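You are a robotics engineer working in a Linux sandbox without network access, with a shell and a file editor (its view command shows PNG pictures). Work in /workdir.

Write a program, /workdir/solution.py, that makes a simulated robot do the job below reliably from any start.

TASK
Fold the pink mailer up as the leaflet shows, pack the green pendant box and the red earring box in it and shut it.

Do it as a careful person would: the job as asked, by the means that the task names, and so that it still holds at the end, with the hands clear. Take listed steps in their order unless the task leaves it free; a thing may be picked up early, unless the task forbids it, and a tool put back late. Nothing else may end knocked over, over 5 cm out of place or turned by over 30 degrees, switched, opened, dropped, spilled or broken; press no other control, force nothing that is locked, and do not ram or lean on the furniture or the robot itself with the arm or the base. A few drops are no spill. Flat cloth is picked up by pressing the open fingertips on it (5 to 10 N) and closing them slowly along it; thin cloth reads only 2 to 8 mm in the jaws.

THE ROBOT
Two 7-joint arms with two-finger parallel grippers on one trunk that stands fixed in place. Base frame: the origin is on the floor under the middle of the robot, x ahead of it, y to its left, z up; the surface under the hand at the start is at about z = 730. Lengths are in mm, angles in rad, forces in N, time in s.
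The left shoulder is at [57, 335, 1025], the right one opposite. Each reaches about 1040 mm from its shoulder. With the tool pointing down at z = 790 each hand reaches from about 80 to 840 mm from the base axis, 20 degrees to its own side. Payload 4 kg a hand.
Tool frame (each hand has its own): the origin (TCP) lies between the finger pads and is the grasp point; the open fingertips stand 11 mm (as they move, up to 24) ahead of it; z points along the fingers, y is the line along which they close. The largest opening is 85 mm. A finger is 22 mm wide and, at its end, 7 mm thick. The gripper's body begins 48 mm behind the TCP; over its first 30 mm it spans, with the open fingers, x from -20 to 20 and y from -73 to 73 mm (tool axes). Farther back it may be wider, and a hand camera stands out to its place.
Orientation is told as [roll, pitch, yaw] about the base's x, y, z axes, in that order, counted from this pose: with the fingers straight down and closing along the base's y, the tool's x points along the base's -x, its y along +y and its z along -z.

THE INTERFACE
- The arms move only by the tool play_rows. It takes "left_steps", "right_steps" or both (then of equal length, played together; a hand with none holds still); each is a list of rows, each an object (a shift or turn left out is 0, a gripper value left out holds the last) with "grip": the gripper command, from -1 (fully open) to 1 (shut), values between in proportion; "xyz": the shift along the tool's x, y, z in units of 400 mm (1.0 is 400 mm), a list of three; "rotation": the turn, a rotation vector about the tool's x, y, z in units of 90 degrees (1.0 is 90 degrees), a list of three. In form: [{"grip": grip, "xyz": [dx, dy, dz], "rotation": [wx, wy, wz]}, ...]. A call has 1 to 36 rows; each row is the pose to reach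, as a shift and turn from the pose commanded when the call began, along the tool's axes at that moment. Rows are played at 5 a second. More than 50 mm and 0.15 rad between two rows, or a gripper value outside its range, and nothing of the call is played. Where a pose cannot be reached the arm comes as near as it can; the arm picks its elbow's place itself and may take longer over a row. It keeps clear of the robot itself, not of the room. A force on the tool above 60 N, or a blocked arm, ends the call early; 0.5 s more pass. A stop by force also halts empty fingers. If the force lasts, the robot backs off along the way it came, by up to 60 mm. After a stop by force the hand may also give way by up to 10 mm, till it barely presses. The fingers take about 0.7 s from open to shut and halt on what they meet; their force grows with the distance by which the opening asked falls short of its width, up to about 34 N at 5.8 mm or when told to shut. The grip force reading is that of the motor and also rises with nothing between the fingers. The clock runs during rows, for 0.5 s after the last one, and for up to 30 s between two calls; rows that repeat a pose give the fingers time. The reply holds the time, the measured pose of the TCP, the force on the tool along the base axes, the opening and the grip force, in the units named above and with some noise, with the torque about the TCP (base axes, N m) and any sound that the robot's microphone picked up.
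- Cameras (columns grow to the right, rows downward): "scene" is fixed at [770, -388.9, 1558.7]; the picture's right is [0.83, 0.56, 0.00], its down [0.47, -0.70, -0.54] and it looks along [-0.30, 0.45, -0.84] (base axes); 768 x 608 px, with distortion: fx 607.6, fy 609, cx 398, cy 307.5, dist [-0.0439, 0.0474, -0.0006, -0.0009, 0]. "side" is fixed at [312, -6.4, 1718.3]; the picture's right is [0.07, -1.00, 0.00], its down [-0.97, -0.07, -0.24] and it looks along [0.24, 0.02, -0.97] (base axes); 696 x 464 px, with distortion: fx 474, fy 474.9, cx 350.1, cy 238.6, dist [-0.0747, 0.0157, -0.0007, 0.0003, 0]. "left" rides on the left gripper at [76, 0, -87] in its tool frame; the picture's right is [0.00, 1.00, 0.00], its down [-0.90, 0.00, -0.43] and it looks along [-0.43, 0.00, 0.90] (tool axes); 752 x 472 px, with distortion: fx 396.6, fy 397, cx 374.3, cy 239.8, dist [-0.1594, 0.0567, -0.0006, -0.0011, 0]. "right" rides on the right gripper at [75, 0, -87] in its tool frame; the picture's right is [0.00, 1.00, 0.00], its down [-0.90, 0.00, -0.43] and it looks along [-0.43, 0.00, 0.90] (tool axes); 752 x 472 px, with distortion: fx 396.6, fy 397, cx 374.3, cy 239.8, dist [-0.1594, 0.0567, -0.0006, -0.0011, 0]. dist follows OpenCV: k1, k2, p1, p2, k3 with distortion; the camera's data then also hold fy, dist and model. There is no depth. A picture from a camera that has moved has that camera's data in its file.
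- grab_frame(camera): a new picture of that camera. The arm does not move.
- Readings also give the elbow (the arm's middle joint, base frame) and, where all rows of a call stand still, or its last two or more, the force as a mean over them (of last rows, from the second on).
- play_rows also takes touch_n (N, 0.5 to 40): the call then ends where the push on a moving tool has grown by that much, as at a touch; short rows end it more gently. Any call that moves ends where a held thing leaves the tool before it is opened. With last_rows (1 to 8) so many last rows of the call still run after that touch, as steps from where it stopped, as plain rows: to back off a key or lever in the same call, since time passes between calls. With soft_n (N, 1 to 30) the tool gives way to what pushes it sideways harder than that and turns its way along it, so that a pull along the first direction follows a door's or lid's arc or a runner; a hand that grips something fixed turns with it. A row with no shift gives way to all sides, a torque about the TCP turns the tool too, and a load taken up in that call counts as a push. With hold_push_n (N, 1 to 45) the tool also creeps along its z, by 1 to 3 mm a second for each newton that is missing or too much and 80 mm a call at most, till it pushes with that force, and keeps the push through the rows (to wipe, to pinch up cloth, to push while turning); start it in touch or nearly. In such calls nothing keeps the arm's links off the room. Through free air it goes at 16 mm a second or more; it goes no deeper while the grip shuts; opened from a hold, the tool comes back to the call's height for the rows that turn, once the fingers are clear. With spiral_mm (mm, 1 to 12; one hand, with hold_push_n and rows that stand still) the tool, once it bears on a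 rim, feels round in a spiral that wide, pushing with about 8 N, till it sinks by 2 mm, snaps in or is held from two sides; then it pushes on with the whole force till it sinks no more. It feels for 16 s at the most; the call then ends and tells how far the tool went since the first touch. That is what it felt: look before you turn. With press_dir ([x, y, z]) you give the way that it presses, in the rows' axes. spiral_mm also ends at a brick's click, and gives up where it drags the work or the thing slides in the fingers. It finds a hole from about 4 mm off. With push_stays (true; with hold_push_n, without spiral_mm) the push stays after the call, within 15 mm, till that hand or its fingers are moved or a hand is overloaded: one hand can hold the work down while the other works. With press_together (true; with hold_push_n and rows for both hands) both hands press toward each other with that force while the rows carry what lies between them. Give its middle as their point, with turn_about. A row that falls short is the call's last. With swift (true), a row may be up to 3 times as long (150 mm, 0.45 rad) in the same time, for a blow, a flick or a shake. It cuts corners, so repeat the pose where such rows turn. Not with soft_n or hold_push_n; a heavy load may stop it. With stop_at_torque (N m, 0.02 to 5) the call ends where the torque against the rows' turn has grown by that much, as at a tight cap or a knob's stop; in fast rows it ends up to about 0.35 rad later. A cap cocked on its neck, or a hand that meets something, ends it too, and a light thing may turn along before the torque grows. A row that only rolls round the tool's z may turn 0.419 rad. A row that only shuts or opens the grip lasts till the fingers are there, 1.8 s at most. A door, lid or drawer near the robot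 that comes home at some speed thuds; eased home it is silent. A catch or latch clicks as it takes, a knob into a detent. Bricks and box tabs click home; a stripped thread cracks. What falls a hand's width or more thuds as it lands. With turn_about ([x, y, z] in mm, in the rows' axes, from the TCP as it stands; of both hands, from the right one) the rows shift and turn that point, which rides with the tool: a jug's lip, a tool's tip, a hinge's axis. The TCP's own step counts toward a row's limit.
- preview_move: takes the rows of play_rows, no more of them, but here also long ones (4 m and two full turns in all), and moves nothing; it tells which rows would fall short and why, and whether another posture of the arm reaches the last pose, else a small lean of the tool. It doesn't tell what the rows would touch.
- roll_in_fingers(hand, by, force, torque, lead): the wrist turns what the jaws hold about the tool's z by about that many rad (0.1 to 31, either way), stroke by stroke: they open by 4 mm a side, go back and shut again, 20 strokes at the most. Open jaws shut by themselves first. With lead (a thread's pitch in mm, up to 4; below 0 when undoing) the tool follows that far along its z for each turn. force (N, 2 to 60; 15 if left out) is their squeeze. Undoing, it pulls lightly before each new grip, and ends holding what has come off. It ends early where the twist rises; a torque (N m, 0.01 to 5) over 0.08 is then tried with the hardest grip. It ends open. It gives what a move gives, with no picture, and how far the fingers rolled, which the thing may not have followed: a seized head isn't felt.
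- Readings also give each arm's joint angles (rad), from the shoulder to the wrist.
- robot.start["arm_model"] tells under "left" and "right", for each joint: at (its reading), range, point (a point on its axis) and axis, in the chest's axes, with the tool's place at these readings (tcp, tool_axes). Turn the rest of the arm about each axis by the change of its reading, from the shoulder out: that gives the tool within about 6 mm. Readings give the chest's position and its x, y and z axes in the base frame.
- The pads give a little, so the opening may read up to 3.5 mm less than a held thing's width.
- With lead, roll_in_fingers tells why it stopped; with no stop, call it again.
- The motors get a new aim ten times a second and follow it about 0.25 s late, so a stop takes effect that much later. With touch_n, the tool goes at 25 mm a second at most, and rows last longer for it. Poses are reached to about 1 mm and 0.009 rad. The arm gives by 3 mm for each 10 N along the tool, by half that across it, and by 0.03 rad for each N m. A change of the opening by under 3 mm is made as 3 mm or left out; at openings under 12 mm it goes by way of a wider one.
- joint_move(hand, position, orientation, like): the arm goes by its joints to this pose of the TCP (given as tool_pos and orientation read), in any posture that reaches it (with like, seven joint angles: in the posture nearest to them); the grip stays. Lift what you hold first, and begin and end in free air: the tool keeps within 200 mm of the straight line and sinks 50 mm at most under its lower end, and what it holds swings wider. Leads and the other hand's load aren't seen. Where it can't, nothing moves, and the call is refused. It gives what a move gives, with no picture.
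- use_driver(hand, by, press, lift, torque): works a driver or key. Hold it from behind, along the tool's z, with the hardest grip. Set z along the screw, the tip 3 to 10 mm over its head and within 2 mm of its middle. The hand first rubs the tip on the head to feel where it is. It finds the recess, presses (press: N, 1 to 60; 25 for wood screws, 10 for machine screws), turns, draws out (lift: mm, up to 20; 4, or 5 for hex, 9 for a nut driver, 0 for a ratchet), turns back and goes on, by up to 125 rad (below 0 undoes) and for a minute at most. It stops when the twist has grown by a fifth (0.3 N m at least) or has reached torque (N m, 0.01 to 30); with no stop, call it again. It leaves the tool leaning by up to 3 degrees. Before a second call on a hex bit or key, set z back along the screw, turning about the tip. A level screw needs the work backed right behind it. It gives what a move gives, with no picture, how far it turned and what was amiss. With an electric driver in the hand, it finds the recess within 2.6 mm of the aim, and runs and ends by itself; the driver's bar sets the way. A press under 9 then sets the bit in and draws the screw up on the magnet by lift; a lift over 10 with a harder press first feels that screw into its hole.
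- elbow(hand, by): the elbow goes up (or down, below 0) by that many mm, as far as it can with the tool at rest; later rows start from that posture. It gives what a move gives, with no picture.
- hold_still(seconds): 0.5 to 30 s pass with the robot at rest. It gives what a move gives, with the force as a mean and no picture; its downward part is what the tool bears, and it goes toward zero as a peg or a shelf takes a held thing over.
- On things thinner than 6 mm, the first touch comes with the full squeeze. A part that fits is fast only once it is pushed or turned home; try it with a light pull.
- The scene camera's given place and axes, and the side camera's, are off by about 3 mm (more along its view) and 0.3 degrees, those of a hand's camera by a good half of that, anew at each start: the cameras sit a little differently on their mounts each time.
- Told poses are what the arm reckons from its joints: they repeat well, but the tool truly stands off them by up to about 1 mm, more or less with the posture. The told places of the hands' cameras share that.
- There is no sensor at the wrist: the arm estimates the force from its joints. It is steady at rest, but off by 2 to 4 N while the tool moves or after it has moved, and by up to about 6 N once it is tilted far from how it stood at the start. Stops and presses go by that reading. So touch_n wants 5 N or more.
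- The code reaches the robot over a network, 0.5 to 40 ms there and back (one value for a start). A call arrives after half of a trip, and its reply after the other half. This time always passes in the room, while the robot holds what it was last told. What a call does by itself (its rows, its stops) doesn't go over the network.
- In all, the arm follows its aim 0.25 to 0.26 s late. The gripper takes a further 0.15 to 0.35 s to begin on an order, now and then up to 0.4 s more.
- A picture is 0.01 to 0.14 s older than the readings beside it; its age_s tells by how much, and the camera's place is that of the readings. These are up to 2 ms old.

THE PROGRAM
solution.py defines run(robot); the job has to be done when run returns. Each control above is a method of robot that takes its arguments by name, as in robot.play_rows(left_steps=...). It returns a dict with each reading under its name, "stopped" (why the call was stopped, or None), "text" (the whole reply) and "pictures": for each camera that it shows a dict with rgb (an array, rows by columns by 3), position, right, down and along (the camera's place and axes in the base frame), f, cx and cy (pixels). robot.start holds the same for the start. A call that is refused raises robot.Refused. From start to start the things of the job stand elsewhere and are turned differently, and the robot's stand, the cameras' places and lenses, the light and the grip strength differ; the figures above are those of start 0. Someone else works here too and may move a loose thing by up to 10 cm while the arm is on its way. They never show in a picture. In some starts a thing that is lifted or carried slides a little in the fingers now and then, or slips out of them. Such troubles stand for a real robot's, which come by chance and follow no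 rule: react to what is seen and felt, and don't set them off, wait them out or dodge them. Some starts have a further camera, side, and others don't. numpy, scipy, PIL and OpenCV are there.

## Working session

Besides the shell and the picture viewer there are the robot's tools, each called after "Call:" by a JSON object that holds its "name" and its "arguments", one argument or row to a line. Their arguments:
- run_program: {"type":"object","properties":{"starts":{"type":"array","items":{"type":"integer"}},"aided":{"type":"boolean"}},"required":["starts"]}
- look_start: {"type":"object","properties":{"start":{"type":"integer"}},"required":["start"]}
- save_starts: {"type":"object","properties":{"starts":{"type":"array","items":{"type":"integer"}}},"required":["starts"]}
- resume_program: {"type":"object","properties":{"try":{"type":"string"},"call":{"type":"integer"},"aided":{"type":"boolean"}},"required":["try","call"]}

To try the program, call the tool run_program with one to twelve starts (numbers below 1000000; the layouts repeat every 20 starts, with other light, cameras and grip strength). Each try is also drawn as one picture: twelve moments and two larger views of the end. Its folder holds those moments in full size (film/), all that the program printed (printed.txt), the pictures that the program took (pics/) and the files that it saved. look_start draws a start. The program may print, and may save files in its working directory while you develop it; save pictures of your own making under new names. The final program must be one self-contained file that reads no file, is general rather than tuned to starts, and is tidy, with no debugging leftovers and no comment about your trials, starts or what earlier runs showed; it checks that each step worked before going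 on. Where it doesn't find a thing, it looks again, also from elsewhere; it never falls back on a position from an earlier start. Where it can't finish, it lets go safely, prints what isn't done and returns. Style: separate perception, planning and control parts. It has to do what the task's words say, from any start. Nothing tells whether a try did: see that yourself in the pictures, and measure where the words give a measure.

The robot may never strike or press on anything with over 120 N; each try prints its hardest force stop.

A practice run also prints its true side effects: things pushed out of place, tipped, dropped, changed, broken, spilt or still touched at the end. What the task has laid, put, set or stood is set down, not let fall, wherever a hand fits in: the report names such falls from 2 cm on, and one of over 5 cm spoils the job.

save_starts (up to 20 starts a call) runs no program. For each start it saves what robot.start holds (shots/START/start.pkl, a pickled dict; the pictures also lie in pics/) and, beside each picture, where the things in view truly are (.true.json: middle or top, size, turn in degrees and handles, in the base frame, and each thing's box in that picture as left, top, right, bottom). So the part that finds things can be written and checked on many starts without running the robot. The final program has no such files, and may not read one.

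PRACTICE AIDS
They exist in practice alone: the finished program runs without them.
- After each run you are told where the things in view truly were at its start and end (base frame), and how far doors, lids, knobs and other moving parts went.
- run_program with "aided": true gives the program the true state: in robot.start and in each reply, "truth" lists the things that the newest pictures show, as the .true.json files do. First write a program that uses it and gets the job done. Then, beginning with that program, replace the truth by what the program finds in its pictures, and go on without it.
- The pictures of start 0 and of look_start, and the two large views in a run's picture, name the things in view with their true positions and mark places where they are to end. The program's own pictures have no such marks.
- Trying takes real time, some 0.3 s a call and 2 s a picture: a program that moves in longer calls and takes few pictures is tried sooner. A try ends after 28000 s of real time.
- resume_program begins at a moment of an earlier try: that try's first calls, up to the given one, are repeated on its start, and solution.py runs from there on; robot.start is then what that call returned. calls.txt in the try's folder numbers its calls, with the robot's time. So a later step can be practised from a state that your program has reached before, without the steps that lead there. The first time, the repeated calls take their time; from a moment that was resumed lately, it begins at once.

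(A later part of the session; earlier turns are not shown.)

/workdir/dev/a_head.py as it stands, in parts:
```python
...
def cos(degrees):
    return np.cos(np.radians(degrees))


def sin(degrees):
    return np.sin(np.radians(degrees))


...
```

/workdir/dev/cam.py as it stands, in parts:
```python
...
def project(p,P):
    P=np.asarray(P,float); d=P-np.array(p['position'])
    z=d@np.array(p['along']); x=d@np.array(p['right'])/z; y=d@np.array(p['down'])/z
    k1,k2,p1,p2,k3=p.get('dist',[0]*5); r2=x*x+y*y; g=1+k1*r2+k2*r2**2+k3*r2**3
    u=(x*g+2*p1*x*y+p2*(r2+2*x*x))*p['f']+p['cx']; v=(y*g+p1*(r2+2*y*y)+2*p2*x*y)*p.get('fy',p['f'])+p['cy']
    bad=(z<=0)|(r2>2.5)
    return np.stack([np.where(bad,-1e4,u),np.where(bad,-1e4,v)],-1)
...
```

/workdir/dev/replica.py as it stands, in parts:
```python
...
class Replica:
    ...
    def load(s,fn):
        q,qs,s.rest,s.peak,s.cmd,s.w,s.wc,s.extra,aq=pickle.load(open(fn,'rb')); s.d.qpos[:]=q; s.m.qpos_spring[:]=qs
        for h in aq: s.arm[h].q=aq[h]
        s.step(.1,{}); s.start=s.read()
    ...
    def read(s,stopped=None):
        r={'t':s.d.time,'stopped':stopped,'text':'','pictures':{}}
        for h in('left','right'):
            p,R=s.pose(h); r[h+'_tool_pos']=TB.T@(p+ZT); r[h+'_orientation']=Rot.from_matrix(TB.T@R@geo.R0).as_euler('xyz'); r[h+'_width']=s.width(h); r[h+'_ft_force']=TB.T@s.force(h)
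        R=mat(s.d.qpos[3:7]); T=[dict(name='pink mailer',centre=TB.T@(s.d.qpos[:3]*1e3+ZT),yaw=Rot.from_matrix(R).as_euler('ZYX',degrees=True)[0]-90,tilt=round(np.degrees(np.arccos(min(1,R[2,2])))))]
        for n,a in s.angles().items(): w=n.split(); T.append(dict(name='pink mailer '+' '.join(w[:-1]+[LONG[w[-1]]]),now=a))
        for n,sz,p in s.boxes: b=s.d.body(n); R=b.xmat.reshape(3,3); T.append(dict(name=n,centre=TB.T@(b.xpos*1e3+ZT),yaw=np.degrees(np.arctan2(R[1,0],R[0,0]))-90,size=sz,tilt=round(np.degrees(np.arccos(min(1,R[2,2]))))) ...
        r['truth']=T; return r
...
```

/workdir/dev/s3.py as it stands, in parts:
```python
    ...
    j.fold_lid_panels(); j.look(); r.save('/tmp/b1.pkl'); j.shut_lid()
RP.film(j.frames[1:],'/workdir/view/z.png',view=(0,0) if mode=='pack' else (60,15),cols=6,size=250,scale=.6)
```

Call:
{"name": "resume_program", "arguments": {
  "try": "045_start18",
  "call": 271,
  "aided": true
}}

```text
start 18: the program ran to its end; ended at 616 s after 47 calls; force stops 0; side effects: none; picture: runs/046_start18/film.png
truly, at the start (base frame, mm): pink mailer middle [426.0, 125.0, 731.0], turned -84.0 degrees; green pendant box middle [702.0, -121.0, 740.0], turned -113.0 degrees; pink mailer inside top [430.0, 125.0, 733.0], turned -84.0 degrees; red earring box middle [562.0, -76.0, 741.0], turned -82.0 degrees; pink mailer left back ear middle [500.0, 237.0, 731.0], turned to 0.0 degrees (shut 90.0, open 0.0); pink mailer back wall middle [512.0, 134.0, 731.0], turned to -0.0 degrees (shut 90.0, open 0.0); pink mailer left lid wing middle [586.0, 238.0, 731.0], turned to 0.0 degrees (shut 90.0, open 0.0); pink mailer left outer wall middle [414.0, 240.0, 731.0], turned to -0.0 degrees (shut 90.0, open 0.0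); pink mailer left wall top middle [410.0, 276.0, 731.0], turned to 0.0 degrees (shut 90.0, open 0.0); pink mailer lid middle [596.0, 143.0, 731.0], turned to -0.0 degrees (shut 90.0, open 0.0); pink mailer left inner wall middle [406.0, 311.0, 731.0], turned to 0.0 degrees (shut 90.0, open 0.0); folded teal t-shirt middle [515.0, -252.0, 760.0], turned -89.0 degrees; pink mailer left front ear middle [330.0, 219.0, 731.0], turned to -0.0 degrees (shut 90.0, open 0.0); pink mailer right back ear middle [521.0, 31.0, 731.0], turned to 0.0 degrees (shut 90.0, open 0.0); pink mailer tuck flap middle [677.0, 151.0, 731.0], turned to -0.0 degrees (shut 90.0, open 0.0); pink mailer front wall middle [340.0, 116.0, 731.0], turned to 0.0 degrees (shut 90.0, open 0.0)
truly, at the end (base frame, mm): pink mailer middle [383.0, 127.0, 731.0], turned -89.0 degrees; green pendant box middle [384.0, 162.0, 743.0], turned -88.0 degrees; pink mailer lid middle [384.0, 127.0, 794.0], turned to 91.5 degrees (shut 90.0, open 0.0); pink mailer right wall top middle [384.0, 46.0, 796.0], turned to 92.8 degrees (shut 90.0, open 0.0); pink mailer tuck flap middle [332.0, 126.0, 763.0], turned to 88.1 degrees (shut 90.0, open 0.0); pink mailer front wall middle [329.0, 126.0, 764.0], turned to 89.5 degrees (shut 90.0, open 0.0); pink mailer left wall top middle [382.0, 207.0, 797.0], turned to 90.1 degrees (shut 90.0, open 0.0); pink mailer right lid wing middle [385.0, 56.0, 770.0], turned to 92.3 degrees (shut 90.0, open 0.0); pink mailer right inner wall middle [384.0, 50.0, 764.0], turned to 86.5 degrees (shut 90.0, open 0.0); pink mailer right front ear middle [354.0, 46.0, 763.0], turned to 89.5 degrees (shut 90.0, open 0.0); pink mailer back wall middle [437.0, 127.0, 764.0], turned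 to 90.9 degrees (shut 90.0, open 0.0); pink mailer right outer wall middle [384.0, 43.0, 764.0], turned to 89.6 degrees (shut 90.0, open 0.0); pink mailer left lid wing middle [384.0, 198.0, 770.0], turned to 91.1 degrees (shut 90.0, open 0.0); pink mailer left inner wall middle [382.0, 203.0, 765.0], turned to 89.3 degrees (shut 90.0, open 0.0); pink mailer left front ear middle [352.0, 206.0, 763.0], turned to 89.5 degrees (shut 90.0, open 0.0); pink mailer left outer wall middle [382.0, 210.0, 764.0], turned to 89.6 degrees (shut 90.0, open 0.0)
truly, parts that move: pink mailer left back ear turns from 90 (shut) to 0 (open) degrees: 0 at the start, 0 to 89.5 on the way, 89.5 at the end; pink mailer back wall turns from 90 (shut) to 0 (open) degrees: -0 at the start, -0 to 91.2 on the way, 90.9 at the end; pink mailer left lid wing turns from 90 (shut) to 0 (open) degrees: 0 at the start, 0 to 156.3 on the way, 91.1 at the end; pink mailer left outer wall turns from 90 (shut) to 0 (open) degrees: -0 at the start, -0 to 89.6 on the way, 89.6 at the end; pink mailer left wall top turns from 90 (shut) to 0 (open) degrees: 0 at the start, 0 to 90.2 on the way, 90.1 at the end; pink mailer lid turns from 90 (shut) to 0 (open) degrees: -0 at the start, -4.7 to 91.5 on the way, 91.5 at the end; pink mailer left inner wall turns from 90 (shut) to 0 (open) degrees: 0 at the start, 0 to 89.3 on the way, 89.3 at the end; pink mailer left front ear turns from 90 (shut) to 0 (open) degrees: -0 at the start, -0 to 89.5 on the way, 89.5 at the end
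start #2 t504 L[-215,-26,149|1,3,0] R[225,-13,110|0,-0,-1] LBE=90 LFE=90 LI=89 LO=90 LT=90 RBE=90 RFE=90 RI=86 RO=90 RT=93 |-125 400 0 w0,51
clamped #5 t518 L[-200,0,250|0,2,-1] R[54,57,116|-0,-2,1] back=89 front=89 |-125 401 0 w0,3
over #8 t529 L[0,23,154|2,-0,3] R[54,58,116|-1,-1,1] flap=127 |-125 401 0 tilt1 w0,3
eased #9 t532 L[0,29,203|1,3,-1] R[54,58,116|-1,-2,2] flap=74 |-125 402 0 w0,3
at wing #10 t535 L[-103,78,110|2,2,-1] R[54,58,116|-0,-2,2]  |-125 402 0 w0,3
over #12 t545 L[-40,37,110|2,0,-4] R[54,58,116|0,0,2] LW=156 |-126 403 0 w0,3
eased #13 t546 L[-98,26,110|2,2,-1] R[54,57,116|-0,-2,1] LW=91 |-126 402 0 w0,3
unclamped #15 t550 L[-137,25,110|2,4,-2] R[128,59,184|-1,-1,4]  |-125 402 0 w0,50
held #20 t562 L[-32,-6,24|0,-1,40] R[163,94,130|-1,0,1]  |-125 402 0 w0,0
over #23 t573 L[-32,-6,24|0,-1,39] R[39,43,109|-1,-2,3] lid=-5 RW=158 |-125 402 0 w0,0
eased #24 t576 L[-32,-6,24|0,-1,39] R[96,26,109|-2,-2,1] RW=92 |-125 402 0 w0,0
wings #25 t576 L[-32,-6,24|0,-1,40] R[136,26,109|-0,-0,2] lid=-1 |-125 402 0 w0,0
free #27 t580 L[-151,-56,90|1,1,-1] R[136,26,110|-0,1,2]  |-125 402 0 w0,0
panels #29 t580 L[-151,-58,90|1,1,-1] R[136,24,110|-0,1,2]  |-125 402 0 w0,0
top #30 t589 L[-150,-58,90|2,1,-1] R[7,50,192|-2,0,2]  |-125 402 0 w0,49
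62 #31 t592 L[-150,-58,90|2,1,-1] R[7,-3,148|-1,3,3] back=91 flap=94 lid=19 |-126 399 0 w0,48
backstop #32 t597 L[-0,65,36|2,4,-2] R[7,-3,148|-1,3,1]  |-126 399 0 w0,48
(52, 90) #33 t598 L[-0,65,36|2,4,-2] R[7,-13,129|-1,2,3] flap=100 lid=31 |-126 399 0 w0,48
(46, 106) #34 t600 L[-0,65,36|1,5,-2] R[7,-12,113|-2,-1,5] flap=113 lid=38 |-126 399 0 w0,49
(40, 120) #35 t601 L[-0,65,36|1,5,-2] R[6,-8,101|-1,-2,7] flap=124 lid=44 |-126 400 0 w0,49
(33, 124) #36 t602 L[-0,65,36|1,5,-2] R[6,-9,93|1,-2,8] flap=127 lid=50 |-126 400 0 w0,49
(26, 122) #37 t603 L[-0,65,36|1,4,-2] R[7,-13,84|-2,-0,4] lid=59 |-126 400 0 w0,49
(20, 116) #38 t604 L[-0,65,36|1,4,-2] R[7,-18,76|-0,1,3] lid=66 |-125 397 -1 w0,49
(19, 22, 58) #39 t605 L[-0,65,36|1,4,-2] R[7,-29,78|1,3,5] flap=111 lid=63 |-125 393 -1 w0,59
(12, 12, 66) #40 t606 L[-0,65,36|1,4,-2] R[7,-37,76|0,1,4] flap=104 lid=67 |-126 383 1 w0,66
(5, 4, 66) #41 t606 L[-0,65,36|0,3,-2] R[7,-39,71|0,0,5] flap=97 lid=82 |-126 383 1 w0,66
(-3, 0, 66) #42 t607 L[-0,65,36|0,3,-2] R[7,-40,67|1,-2,6] flap=88 lid=92 |-127 383 1 w0,67
shut #45 t616 L[-100,90,136|2,3,-2] R[7,-40,123|-1,2,-0]  |-127 383 1 w0,66
end #47 t616 L[-96,110,136|2,3,-2] R[9,-21,123|-1,3,-0]  |-127 383 1 w0,66
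```

View /workdir/runs/046_start18/film.png

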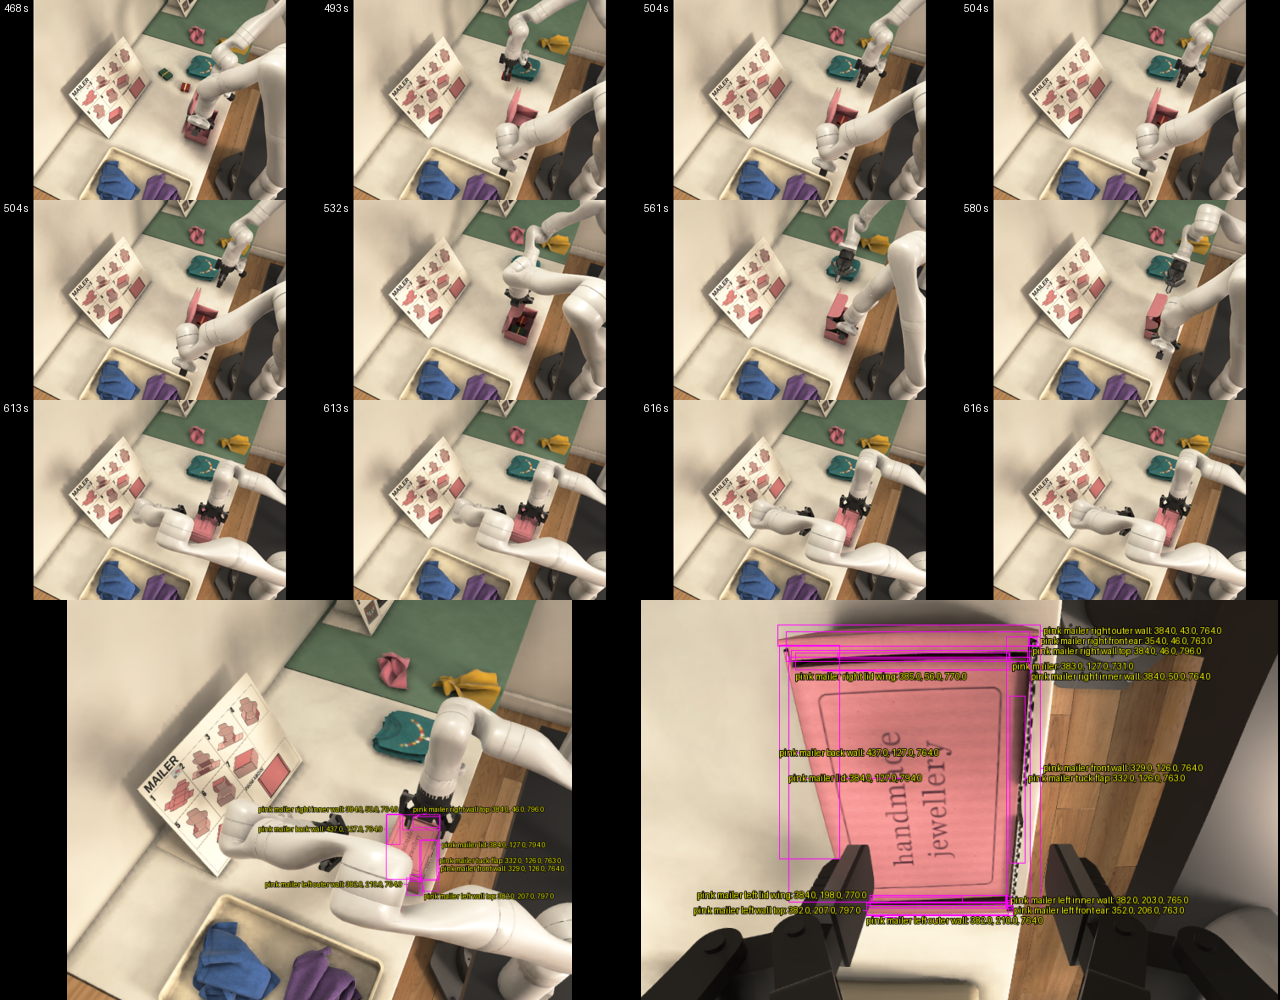

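```bash
cd /workdir; ls runs/*/pics/*_left.png runs/*/pics/*_right.png | wc -l;  ls runs/*/pics/*_left.png runs/*/pics/*_right.png | sed 's/runs.//;s/_start18.pics//' | tr '\n' ' '; cat shots/0/pics/*left.json 2>/dev/null | head -40; ls shots/0 shots/0/pics
```

```text
85
002/000_left.png 002/000_right.png 002/003_left.png 002/006_left.png 002/008_left.png 002/010_left.png 002/014_right.png 002/017_right.png 002/019_right.png 003/000_left.png 003/000_right.png 004/000_left.png 004/000_right.png 005/000_left.png 005/000_right.png 006/070_right.png 006/072_right.png 006/078_right.png 006/080_right.png 006/082_right.png 006/085_right.png 006/088_right.png 006/091_right.png 007/000_left.png 007/000_right.png 007/007_right.png 007/029_right.png 008/000_left.png 008/000_right.png 009/000_left.png 009/000_right.png 011/000_left.png 011/000_right.png 011/026_right.png 014/000_left.png 014/000_right.png 015/000_left.png 015/000_right.png 016/000_left.png 016/000_right.png 017/000_left.png 017/000_right.png 018/000_left.png 018/000_right.png 019/000_left.png 019/000_right.png 020/000_left.png 020/000_right.png 021/135_left.png 022/136_left.png 023/124_left.png 024/116_left.png 025/117_left.png 026/117_left.png 027/117_left.png 028/137_left.png 028/149_left.png 029/132_left.png 030/141_left.png 031/141_left.png 032/155_left.png 033/172_left.png 033/182_left.png 033/183_right.png 034/173_left.png 034/182_left.png 035/186_left.png 035/200_left.png 036/202_left.png 037/204_right.png 037/206_right.png 038/202_left.png 039/230_left.png 040/253_left.png 041/173_left.png 042/114_left.png 043_start0/pics/000_left.png 043_start0/pics/000_right.png 043_start1/pics/000_left.png 043_start1/pics/000_right.png 043_start2/pics/000_left.png 043_start2/pics/000_right.png 043_start3/pics/000_left.png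 043_start3/pics/000_right.png 044/252_left.png {"position": [482.0, 284.2, 1070.9], "right": [-0.0006, 1.0, -0.0016], "down": [0.9022, 0.0013, 0.4314], "along": [0.4314, -0.0012, -0.9022], "f": 396.6, "cx": 374.3, "cy": 239.8, "fy": 397.0, "dist": [-0.1594, 0.0567, -0.0006, -0.0011, 0], "model": "radial", "age_s": 0.048}shots/0:
pics
start.pkl

shots/0/pics:
000_left.json
000_left.png
000_left.true.json
000_right.json
000_right.png
000_right.true.json
000_scene.json
000_scene.png
000_scene.true.json
000_side.json
000_side.png
000_side.true.json
```

```bash
cd /workdir; python3 - <<'E'
import pickle,cv2,numpy as np
ims=[]
for i in range(20):
    st=pickle.load(open(f'shots/{i}/start.pkl','rb')); p=st['pictures']['scene']
    im=cv2.resize(p['rgb'][...,::-1],(320,240),interpolation=cv2.INTER_AREA); cv2.putText(im,str(i),(4,16),0,.6,(0,0,255),2); ims.append(im)
    print(i,p['rgb'].shape,np.round(p['position']),np.round(p['f']),[ (np.round(st[h+'_tool_pos'])).tolist() for h in('left','right')], st['chest position'] if 'chest position' in st else [k for k in st if 'chest' in k])
cv2.imwrite('view/z.png',np.vstack([np.hstack(ims[i:i+5]) for i in range(0,20,5)]))
print(st.keys(),p.keys())
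E
```

```text
0 (608, 768, 3) [ 770. -389. 1559.] 608.0 [[559.0, 284.0, 984.0], [505.0, -200.0, 994.0]] [0.1, 0.1, 1024.7]
1 (608, 768, 3) [  73.  892. 1565.] 792.0 [[522.0, 152.0, 987.0], [468.0, -276.0, 1030.0]] [0.0, 0.1, 1024.9]
2 (608, 768, 3) [ -76. -592. 1737.] 792.0 [[528.0, 129.0, 996.0], [532.0, -277.0, 967.0]] [-0.0, 0.1, 1024.8]
3 (608, 768, 3) [  48. -348. 1527.] 755.0 [[508.0, 193.0, 968.0], [424.0, -181.0, 1068.0]] [-0.0, -0.1, 1024.6]
4 (608, 768, 3) [-166. 1231. 1922.] 792.0 [[422.0, 341.0, 1064.0], [488.0, -538.0, 985.0]] [-0.1, 0.2, 1024.7]
5 (608, 768, 3) [ 114.  763. 1518.] 712.0 [[546.0, 517.0, 996.0], [454.0, -73.0, 1028.0]] [-0.1, 0.0, 1024.9]
6 (608, 768, 3) [  -5. -514. 1448.] 792.0 [[523.0, 149.0, 973.0], [512.0, -330.0, 995.0]] [-0.1, -0.0, 1024.6]
7 (608, 768, 3) [ 371.  742. 1390.] 639.0 [[519.0, 307.0, 980.0], [514.0, -178.0, 999.0]] [0.1, -0.1, 1024.7]
8 (608, 768, 3) [  29. 1098. 1558.] 792.0 [[491.0, 373.0, 1056.0], [487.0, -537.0, 1044.0]] [0.2, -0.0, 1025.0]
9 (608, 768, 3) [ 672. -430. 1527.] 761.0 [[524.0, 346.0, 1003.0], [507.0, -194.0, 1048.0]] [0.1, -0.0, 1024.8]
10 (608, 768, 3) [ 350.  643. 1350.] 653.0 [[528.0, 129.0, 1021.0], [461.0, -288.0, 1017.0]] [-0.0, 0.2, 1024.6]
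11 (608, 768, 3) [-208. -604. 1743.] 792.0 [[507.0, 195.0, 1047.0], [560.0, -284.0, 969.0]] [0.0, -0.1, 1024.9]
12 (608, 768, 3) [ 154.  991. 1709.] 792.0 [[442.0, 317.0, 1050.0], [439.0, -138.0, 1050.0]] [-0.1, 0.1, 1024.8]
13 (608, 768, 3) [  44.  612. 1305.] 682.0 [[490.0, 235.0, 1017.0], [481.0, -253.0, 999.0]] [0.1, 0.1, 1024.8]
14 (608, 768, 3) [  92.  690. 1343.] 687.0 [[462.0, 287.0, 1048.0], [511.0, -186.0, 1013.0]] [0.1, 0.0, 1024.9]
15 (608, 768, 3) [ 333.  745. 1479.] 662.0 [[463.0, 284.0, 1044.0], [450.0, -94.0, 1049.0]] [-0.1, 0.1, 1024.8]
16 (608, 768, 3) [  13. -712. 1470.] 776.0 [[436.0, 144.0, 1072.0], [314.0, -568.0, 1052.0]] [-0.0, 0.1, 1024.7]
17 (608, 768, 3) [ 115. -387. 1560.] 696.0 [[478.0, 260.0, 1011.0], [541.0, -249.0, 986.0]] [0.0, -0.1, 1024.9]
18 (608, 768, 3) [ 294.  793. 1866.] 792.0 [[501.0, 210.0, 972.0], [520.0, -159.0, 1038.0]] [0.1, 0.0, 1024.6]
19 (608, 768, 3) [-140. -448. 1589.] 532.0 [[491.0, 390.0, 1021.0], [500.0, -510.0, 980.0]] [-0.1, -0.1, 1024.8]
dict_keys(['stopped', 'text', 't', 'left_tool_pos', 'left_orientation', 'left_ft_force', 'left_torque', 'left_width', 'left_grasp_force', 'left_joint angles', 'left_elbow', 'right_tool_pos', 'right_orientation', 'right_ft_force', 'right_torque', 'right_width', 'right_grasp_force', 'right_joint angles', 'right_elbow', 'chest position', 'chest axes', 'pictures', 'arm_model']) dict_keys(['position', 'right', 'down', 'along', 'f', 'cx', 'cy', 'fy', 'dist', 'model', 'age_s', 'rgb'])
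```

View /workdir/view/z.png

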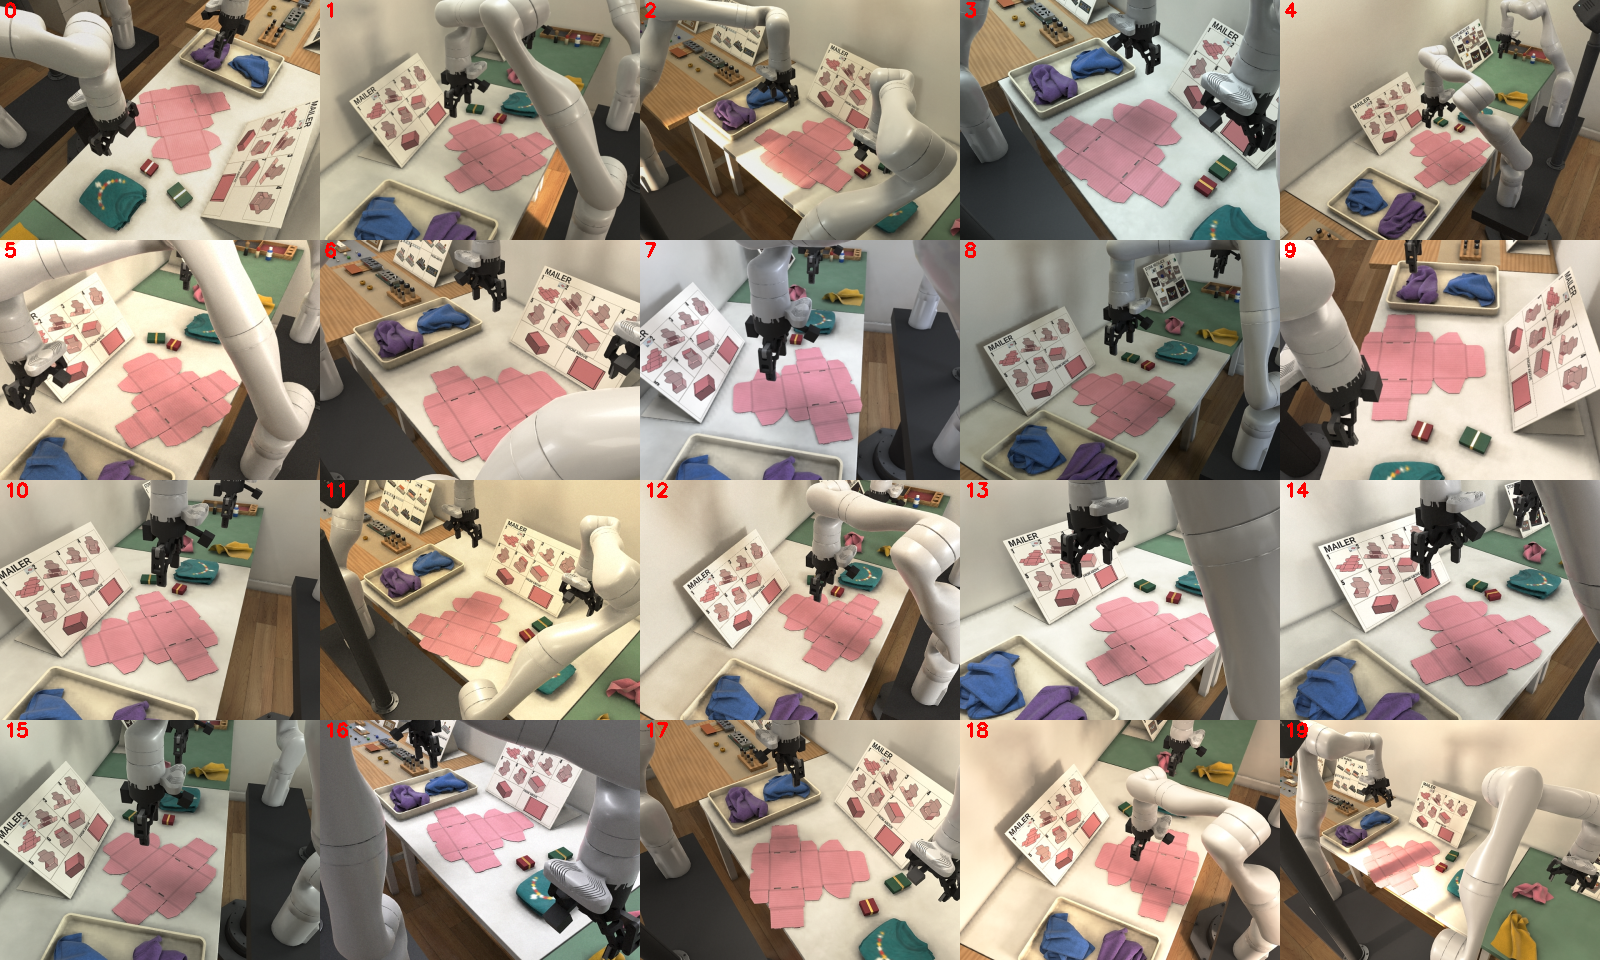

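```bash
cd /workdir; python3 - <<'E'
import pickle,cv2,numpy as np
ims=[]
for i,h in ((0,'left'),(2,'left'),(19,'left'),(8,'left'),(3,'right'),(16,'left'),(17,'right'),(11,'left')):
    st=pickle.load(open(f'shots/{i}/start.pkl','rb')); p=st['pictures'][h]
    im=cv2.resize(p['rgb'][...,::-1],(400,251),interpolation=cv2.INTER_AREA); cv2.putText(im,str(i),(4,16),0,.6,(0,0,255),2); ims.append(im)
for f in '021/135_left 028/149_left 033/183_right 037/204_right 037/206_right 041/173_left 044/252_left 006/085_right'.split():
    a,b=f.split('/'); im=cv2.resize(cv2.imread(f'runs/{a}_start18/pics/{b}.png'),(400,251),interpolation=cv2.INTER_AREA); cv2.putText(im,f,(4,16),0,.6,(0,0,255),2); ims.append(im)
cv2.imwrite('view/z.png',np.vstack([np.hstack(ims[i:i+4]) for i in range(0,16,4)]))
for i in range(20):
    st=pickle.load(open(f'shots/{i}/start.pkl','rb')); print(i,[ (st['pictures'][h]['rgb'].shape[:2],round(st['pictures'][h]['f'])) for h in('left','right')],end=';')
E
```

```text
0 [((472, 752), 397), ((472, 752), 397)];1 [((472, 752), 397), ((472, 752), 397)];2 [((472, 752), 397), ((472, 752), 397)];3 [((472, 752), 397), ((472, 752), 397)];4 [((472, 752), 397), ((472, 752), 397)];5 [((472, 752), 397), ((472, 752), 397)];6 [((472, 752), 397), ((472, 752), 397)];7 [((472, 752), 397), ((472, 752), 397)];8 [((472, 752), 397), ((472, 752), 397)];9 [((472, 752), 397), ((472, 752), 397)];10 [((472, 752), 397), ((472, 752), 397)];11 [((472, 752), 397), ((472, 752), 397)];12 [((472, 752), 397), ((472, 752), 397)];13 [((472, 752), 397), ((472, 752), 397)];14 [((472, 752), 397), ((472, 752), 397)];15 [((472, 752), 397), ((472, 752), 397)];16 [((472, 752), 397), ((472, 752), 397)];17 [((472, 752), 397), ((472, 752), 397)];18 [((472, 752), 397), ((472, 752), 397)];19 [((472, 752), 397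), ((472, 752), 397)];
```

View /workdir/view/z.png

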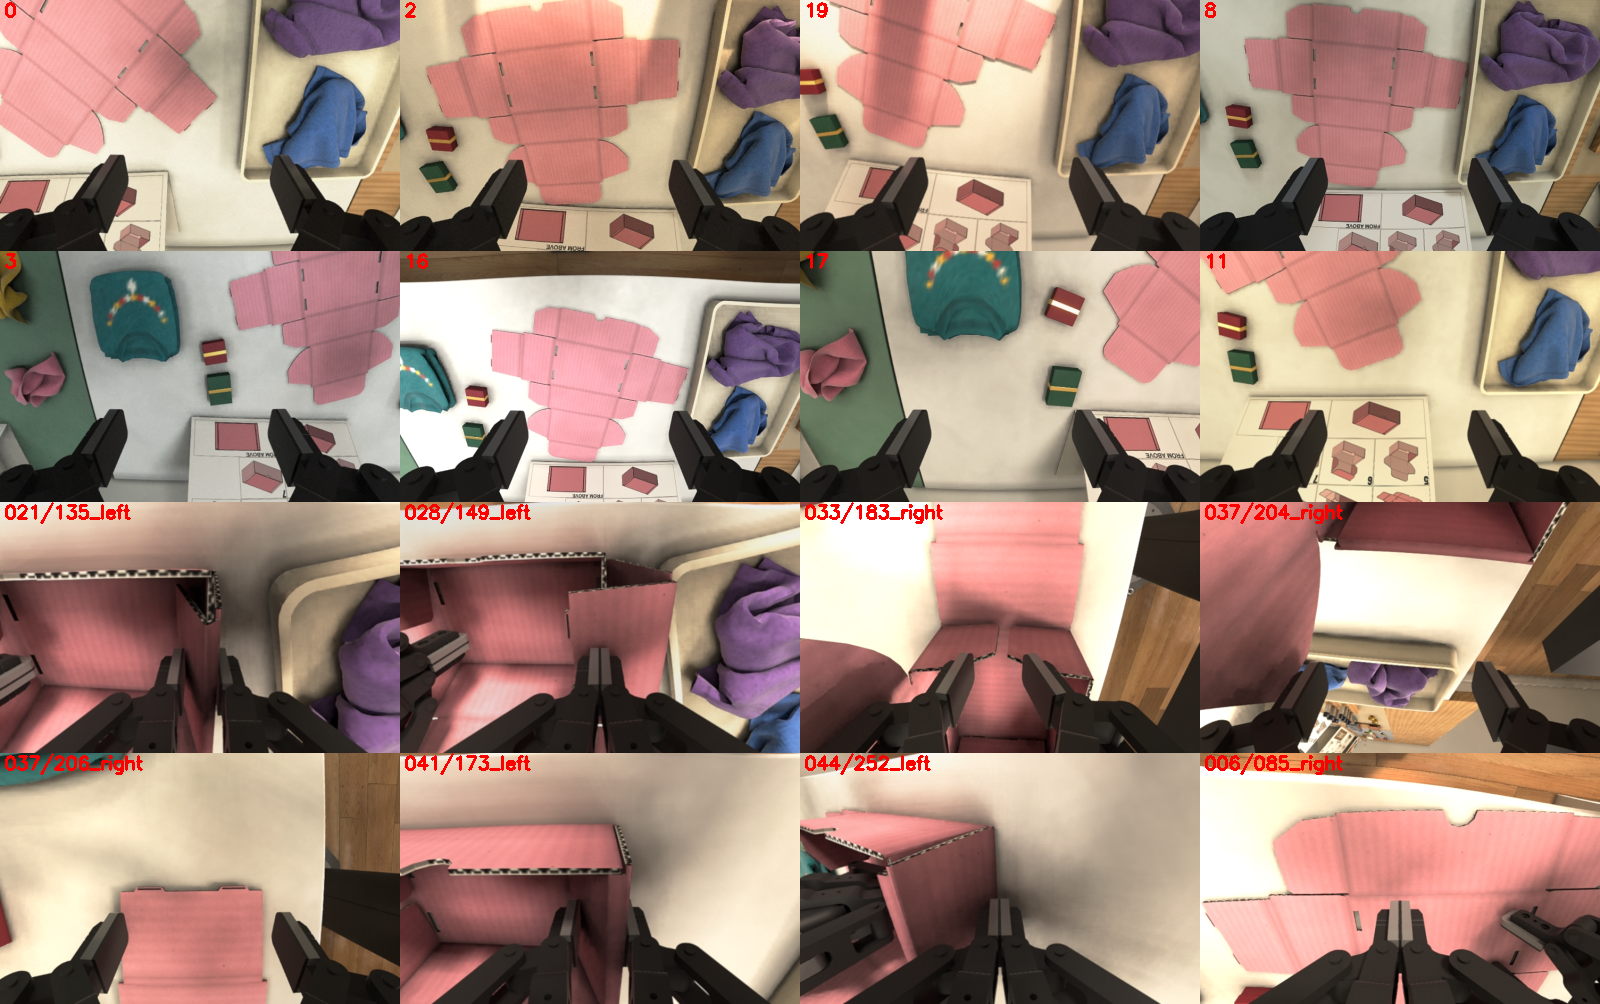

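```bash
cd /workdir; python3 - <<'E'
import json,glob,numpy as np,pickle
L={}
for i in range(20):
    T={}
    for f in glob.glob(f'shots/{i}/pics/*.true.json'):
        d=json.load(open(f)); d=d if isinstance(d,list) else d.get('things')
        for t in d: T[t['name']]=t
    L[i]=T
    g=lambda n:(lambda t:'%5.0f %4.0f %4.0f'%(-t['centre'][1],t['centre'][0],(t['yaw']+90+180)%360-180))(T[n]) if n in T else '?'
    print(i,'M',g('pink mailer'),'| G',g('green pendant box'),'| R',g('red earring box'),'| shirt',g('folded teal t-shirt'),'| tray',g('shirt tray'))
print([n for n in T if not n.startswith('pink')]); print(T['green pendant box'],T['red earring box'],T['pink mailer'])
pickle.dump(L,open('dev/layouts.pkl','wb'))
E
```

```text
0 M  -122  476  -44 | G   175  685  -17 | R   150  548   -2 | shirt   298  523   -1 | tray  -494  540    0
1 M   -69  406  -27 | G   180  649   12 | R   159  519    0 | shirt   298  473   -1 | tray ?
2 M   -44  532    5 | G   230  741   11 | R   184  640   -3 | shirt   348  573   -1 | tray ?
3 M  -101  339   15 | G   133  572    8 | R   147  485   10 | shirt   302  415    1 | tray ?
4 M  -232  383  -16 | G    -4  606   -9 | R     1  485   -5 | shirt ? | tray ?
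5 M  -219  342  -27 | G    44  581   26 | R    37  498    2 | shirt   198  423   -1 | tray  -594  440    0
6 M    13  354  -10 | G   216  598   10 | R   209  469    0 | shirt   348  423   -1 | tray ?
7 M  -137  438   21 | G    90  657  -28 | R   110  570    1 | shirt   248  523   -1 | tray ?
8 M  -283  495   -7 | G     1  681    3 | R   -16  580   -9 | shirt ? | tray ?
9 M  -170  467    5 | G    92  726  -22 | R    79  585  -14 | shirt   248  573   -1 | tray  -544  590    0
10 M   -21  558   43 | G   231  735   16 | R   199  597   -6 | shirt   348  573   -1 | tray ?
11 M   -48  323   20 | G   145  593   -9 | R   140  503  -16 | shirt   298  423   -1 | tray ?
12 M  -173  411   -7 | G    37  640   25 | R     9  519    0 | shirt   148  473   -1 | tray ?
13 M   -91  385  -15 | G   141  627   -5 | R   140  492   18 | shirt   298  473   -1 | tray ?
14 M  -156  411  -20 | G    97  628    6 | R    78  542  -29 | shirt   248  473   -1 | tray ?
15 M  -189  429  -29 | G    97  641  -19 | R   102  490   -1 | shirt   248  473   -1 | tray ?
16 M  -122  543  -12 | G   193  735   -5 | R   150  609   -7 | shirt ? | tray ?
17 M  -122  368  -30 | G   136  641   -6 | R   151  502  -19 | shirt   298  473   -1 | tray ?
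18 M  -125  426    6 | G   121  702  -23 | R    76  562    8 | shirt   252  515    1 | tray ?
19 M  -264  361  -21 | G   -29  603    7 | R   -23  494    0 | shirt ? | tray ?
['green pendant box', 'red earring box', 'yellow duster', 'purple t-shirt']
{'name': 'green pendant box', 'centre': [603.0, 29.0, 740.0], 'size': [50.0, 72.0, 20.0], 'yaw': -83.0, 'tilt': 0, 'foot_top_z': [730.0, 750.0], 'box': [17, 214, 92, 282]} {'name': 'red earring box', 'centre': [494.0, 23.0, 741.0], 'size': [46.0, 46.0, 22.0], 'yaw': -90.0, 'tilt': 0, 'foot_top_z': [730.0, 752.0], 'box': [-13, 128, 51, 178]} {'name': 'pink mailer', 'centre': [361.0, 264.0, 731.0], 'size': [166.0, 108.0, 3.0], 'yaw': -111.0, 'tilt': 0, 'foot_top_z': [730.0, 733.0], 'box': [122, -15, 331, 94]}
```

```bash
cd /workdir/dev; cat > c1.py <<'E'
import pickle,numpy as np,cv2
from cam import project
import model as Md
L=pickle.load(open('layouts.pkl','rb'))
def pts(t,loc):
    a=np.radians(t['yaw']+90); R=np.array([[np.cos(a),-np.sin(a)],[np.sin(a),np.cos(a)]]); q=np.array(loc)[:,:2]@R.T
    return np.c_[t['centre'][0]+q[:,1],t['centre'][1]-q[:,0],730+np.array(loc)[:,2]]
def grid(xs,ys,z): return [(x,y,z) for x in xs for y in ys]
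r=np.arange
for i in range(20):
    st=pickle.load(open(f'../shots/{i}/start.pkl','rb')); T=L[i]; out=f'{i:2d}'
    S={'card':pts(T['pink mailer'],grid(r(-60,61,10),r(-100,270,10),2.6)+grid(r(-200,200,10),r(-40,41,20),2.6)),'table':pts(T['pink mailer'],grid([-170,-150,150],r(70,110,10),0)+grid([-170,-150,150,170],r(-100,-70,10),0)),
       'red':pts(T['red earring box'],grid(r(-16,17,4),[-16,-12,12,16],22)),'green':pts(T['green pendant box'],grid(r(-18,19,4),[-28,-20,-12,12,20,28],20))}
    if 'folded teal t-shirt' in T: S['teal']=pts(T['folded teal t-shirt'],grid(r(-70,71,10),r(20,71,10),30))
    for n,P in S.items():
        C=[]
        for h in('left','right'):
            p=st['pictures'][h]; uv=np.round(project(p,P)).astype(int); ok=(uv[:,0]>=0)&(uv[:,0]<752)&(uv[:,1]>=0)&(uv[:,1]<290)
            C+=list(cv2.GaussianBlur(p['rgb'],(0,0),1)[uv[ok,1],uv[ok,0]])
        if len(C)<5: out+=f' | {n} -'; continue
        C=np.array(C,float); s=C.sum(1)+30; m=(C[:,0]+C[:,2]-2*C[:,1])/s; w=(C[:,0]-C[:,2])/s
        out+=f' | {n} '+','.join('%d'%v for v in np.median(C,0))+' m%.2f..%.2f w%.2f'%(*np.percentile(m,[5,95]),np.median(w))
    print(out)
E
python3 c1.py
```

```text
 0 | card 236,164,160 m0.11..0.13 w0.13 | table 234,228,207 m-0.03..-0.02 w0.04 | red 142,63,63 m0.24..0.28 w0.26 | green - | teal 50,100,94 m-0.21..-0.03 w-0.16
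 1 | card 196,128,124 m0.12..0.14 w0.15 | table 194,188,163 m-0.03..-0.02 w0.06 | red 120,50,52 m0.25..0.31 w0.27 | green 47,74,53 m-0.24..-0.20 w-0.03 | teal 47,95,90 m-0.22..-0.03 w-0.16
 2 | card 203,126,117 m0.12..0.15 w0.18 | table 217,200,165 m-0.04..-0.02 w0.09 | red 114,42,41 m0.26..0.33 w0.32 | green - | teal 46,88,80 m-0.22..-0.08 w-0.14
 3 | card 174,118,125 m0.13..0.15 w0.11 | table 210,211,200 m-0.02..-0.01 w0.00 | red 108,49,55 m0.25..0.28 w0.22 | green 48,76,60 m-0.23..-0.18 w-0.06 | teal 35,77,80 m-0.19..-0.16 w-0.20
 4 | card 178,114,113 m0.13..0.15 w0.15 | table 202,196,175 m-0.03..-0.02 w0.05 | red 115,49,48 m0.26..0.28 w0.27 | green 50,76,57 m-0.22..-0.20 w-0.03
 5 | card 233,150,151 m0.14..0.15 w0.14 | table 249,238,217 m-0.02..-0.01 w0.03 | red 148,62,66 m0.28..0.30 w0.27 | green 64,95,73 m-0.22..-0.19 w-0.03 | teal 51,102,99 m-0.20..-0.02 w-0.16
 6 | card 234,149,148 m0.14..0.16 w0.15 | table 214,204,184 m-0.02..-0.01 w0.05 | red 137,63,61 m0.23..0.26 w0.26 | green 59,86,65 m-0.22..-0.18 w-0.02 | teal 50,99,96 m-0.21..-0.17 w-0.16
 7 | card 185,124,136 m0.14..0.16 w0.10 | table 200,198,196 m-0.01..0.00 w0.00 | red 113,49,57 m0.26..0.30 w0.22 | green 47,75,62 m-0.21..-0.17 w-0.07 | teal 39,83,88 m-0.17..-0.01 w-0.20
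 8 | card 175,115,114 m0.13..0.14 w0.14 | table 192,190,172 m-0.03..-0.02 w0.04 | red 103,39,42 m0.30..0.32 w0.29 | green 40,66,48 m-0.26..-0.22 w-0.04
 9 | card 207,143,151 m0.13..0.16 w0.11 | table 230,224,215 m-0.02..-0.01 w0.01 | red 122,56,61 m0.25..0.28 w0.23 | green - | teal 47,103,105 m-0.20..-0.03 w-0.19
10 | card 196,131,133 m0.13..0.14 w0.12 | table 197,199,180 m-0.03..-0.02 w0.02 | red 115,48,52 m0.27..0.30 w0.26 | green - | teal 51,101,97 m-0.20..-0.12 w-0.16
11 | card 212,132,119 m0.12..0.14 w0.19 | table 250,236,194 m-0.04..-0.04 w0.08 | red 147,60,56 m0.24..0.34 w0.31 | green 65,92,64 m-0.25..-0.19 w0.01 | teal 56,107,95 m-0.24..-0.16 w-0.14
12 | card 243,156,153 m0.11..0.15 w0.15 | table 254,253,234 m-0.03..-0.01 w0.02 | red 153,61,63 m0.29..0.33 w0.29 | green 64,98,74 m-0.24..-0.21 w-0.04 | teal 60,116,107 m-0.22..-0.12 w-0.15
13 | card 214,140,148 m0.13..0.16 w0.12 | table 224,214,202 m-0.01..-0.00 w0.02 | red 124,56,58 m0.25..0.32 w0.25 | green 56,90,72 m-0.23..-0.18 w-0.06 | teal 43,87,86 m-0.19..-0.02 w-0.17
14 | card 209,140,146 m0.13..0.15 w0.12 | table 231,230,214 m-0.02..-0.01 w0.02 | red 123,53,58 m0.25..0.31 w0.25 | green 52,80,64 m-0.23..-0.19 w-0.05 | teal 39,85,86 m-0.20..-0.02 w-0.19
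15 | card 169,119,126 m0.11..0.14 w0.09 | table 182,191,184 m-0.03..-0.02 w-0.00 | red 120,51,55 m0.27..0.30 w0.24 | green 39,68,54 m-0.23..-0.19 w-0.08 | teal 43,88,87 m-0.19..-0.04 w-0.17
16 | card 250,170,180 m0.13..0.15 w0.11 | table 249,244,235 m-0.01..0.00 w0.02 | red 158,68,75 m0.27..0.31 w0.25 | green -
17 | card 211,137,138 m0.14..0.15 w0.14 | table 194,186,169 m-0.02..-0.01 w0.04 | red 134,61,59 m0.23..0.26 w0.26 | green 56,82,62 m-0.23..-0.18 w-0.02 | teal 44,87,83 m-0.21..-0.03 w-0.16
18 | card 226,140,134 m0.13..0.16 w0.17 | table 253,240,213 m-0.02..-0.01 w0.05 | red 142,57,57 m0.28..0.35 w0.31 | green 59,87,61 m-0.23..-0.21 w-0.01 | teal 49,94,85 m-0.22..-0.18 w-0.14
19 | card 213,126,118 m0.06..0.16 w0.18 | table 252,244,214 m-0.03..-0.01 w0.05 | red 131,43,44 m0.35..0.37 w0.35 | green 49,71,50 m-0.24..-0.21 w-0.00
```

```bash
cd /workdir; cat runs/*/printed.txt | grep -i -E "stopped|out of reach|heard|short" | sed -E 's/#[0-9]+//; s/[0-9]+(\.[0-9]+)?/N/g' | cut -c1-330 | sort | uniq -c | sort -rn | head -30; python3 -c "
import pickle;st=pickle.load(open('shots/0/start.pkl','rb'));print(st['text'][:600]); print(st['arm_model']['left']['range'])"
```

```text
      6    play_rows: stopped in row N (right hand): the force on the tool passed its limit at N N (the readings are from 
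      5    play_rows: stopped in row N (right hand): the held thing left the tool; the commanded pose is now the measured  
      4    play_rows: stopped in row N (left hand): the force on the tool passed its limit at N N (the readings are from  
      4    play_rows:  ['heard: click, click']
      3 ['stopped', 'text', 't', 'left_tool_pos', 'left_orientation', 'left_ft_force', 'left_torque', 'left_width', 'left_grasp_force', 'left_joint angles', 'left_elbow', 'right_tool_pos', 'right_orientation', 'right_ft_force', 'right_torque', 'right_width', 'right_grasp_force', 'right_joint angles', 'right_elbow', "left joints allow a 
      2    play_rows: stopped in row N (right hand): the force on the tool changed by as much as was asked; the commanded  
      2    play_rows: stopped in row N (left hand): the held thing left the tool; the commanded pose is now the measured o 
      1 right hand would fall short: row N, N, N, N, N, N, N, N, N, N, N (row N: joint N at its end (N is at the shoulder); short by N mm and N rad; another posture of the arm reaches the last pose)
      1 right hand out of reach, approached as far as the arm can: row N (row N: joint N, N at its end (N is at the shoulder); short by N mm and N rad)
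      1 left hand out of reach, approached as far as the arm can: row N (row N: joint N at its end (N is at the shoulder); short by N mm and N rad)
      1 ['stopped', 'text', 't', 'left_tool_pos', 'left_orientation', 'left_ft_force', 'left_torque', 'left_width', 'left_grasp_force', 'left_joint angles', 'left_elbow', 'left hand out of reach, approached as far as the arm can', 'right_tool_pos', 'right_orientation', 'right_ft_force', 'right_torque', 'right_width', 'right_grasp_force'
      1 N N N N tabX N z N [ N. -N. N.] N -N ['heard: click, click']
      1  t=N right p=[N -N N. ] err=[ N -N  N. ] aerr=N F=[N N.  N] w=N stopped in row N (right hand): the force on the tool changed by as much as was asked; the commanded pose now lies on the row's line, as far along as the tool got 
      1  t=N right p=[N  N N] err=[-N -N -N] aerr=N F=[-N -N  N. ] w=N stopped in row N (right hand): the force on the tool changed by as much as was asked; the commanded pose now lies on the row's line, as far along as the tool got 
      1  t=N right p=[N  N N] err=[-N  N N] aerr=N F=[ N -N  N. ] w=N stopped in row N (right hand): the force on the tool changed by as much as was asked; the commanded pose now lies on the row's line, as far along as the tool got 
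      1  t=N right p=[ N -N  N] err=[-N -N N] aerr=N F=[ N -N -N] w=N  ['right hand out of reach, approached as far as the arm can: row N (row N: joint N, N at its end (N is at the shoulder); short by N mm and N rad)']
      1  t=N left p=[N N N] err=[-N.   N N] aerr=N F=[ N -N.   N. ] w=N stopped in row N (left hand): the force on the tool changed by as much as was asked; the commanded pose now lies on the row's line, as far along as the tool got 
      1  t=N left p=[N N N] err=[-N  -N  -N] aerr=N F=[ N -N  N] w=N  ['left hand out of reach, approached as far as the arm can: row N (row N: joint N at its end (N is at the shoulder); short by N mm and N rad)']
      1    play_rows: stopped in row N (right hand): the arm was blocked (hand on something outside); the commanded pose i 
      1    play_rows: stopped in row N (left hand): the held thing left the tool; the commanded pose is now the measured  
t: 0.0
left_tool_pos: [559.3, 283.7, 983.8]
left_orientation: [0.0, -0.002, 0.0]
left_ft_force: [0.0, 0.0, 0.0]
left_torque: [0.0, 0.0, 0.0]
left_width: 85.1
left_grasp_force: 0.0
left_joint angles: [-0.522, 0.848, -1.302, 1.365, 0.812, 1.51, 2.424]
left_elbow: [325.1, 494.2, 1307.0]
right_tool_pos: [505.4, -199.7, 994.5]
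right_orientation: [0.0, 0.0, 0.0]
right_ft_force: [0.0, 0.0, 0.0]
right_torque: [0.0, 0.0, 0.0]
right_width: 85.1
right_grasp_force: 0.1
right_joint angles: [-0.25, 0.557, -0.871, 1.484, 0.433, 1.302, 2.48]
right_elbow: [269.0, -390.8, 1385.0]
chest position: [0.1, 0.1, 1024
[[-3.05433, 3.05433], [-2.19911, 2.19911], [-3.05433, 3.05433], [0.03491, 2.53073], [-3.05433, 3.05433], [-2.04204, 2.04204], [-3.05433, 3.05433]]
```

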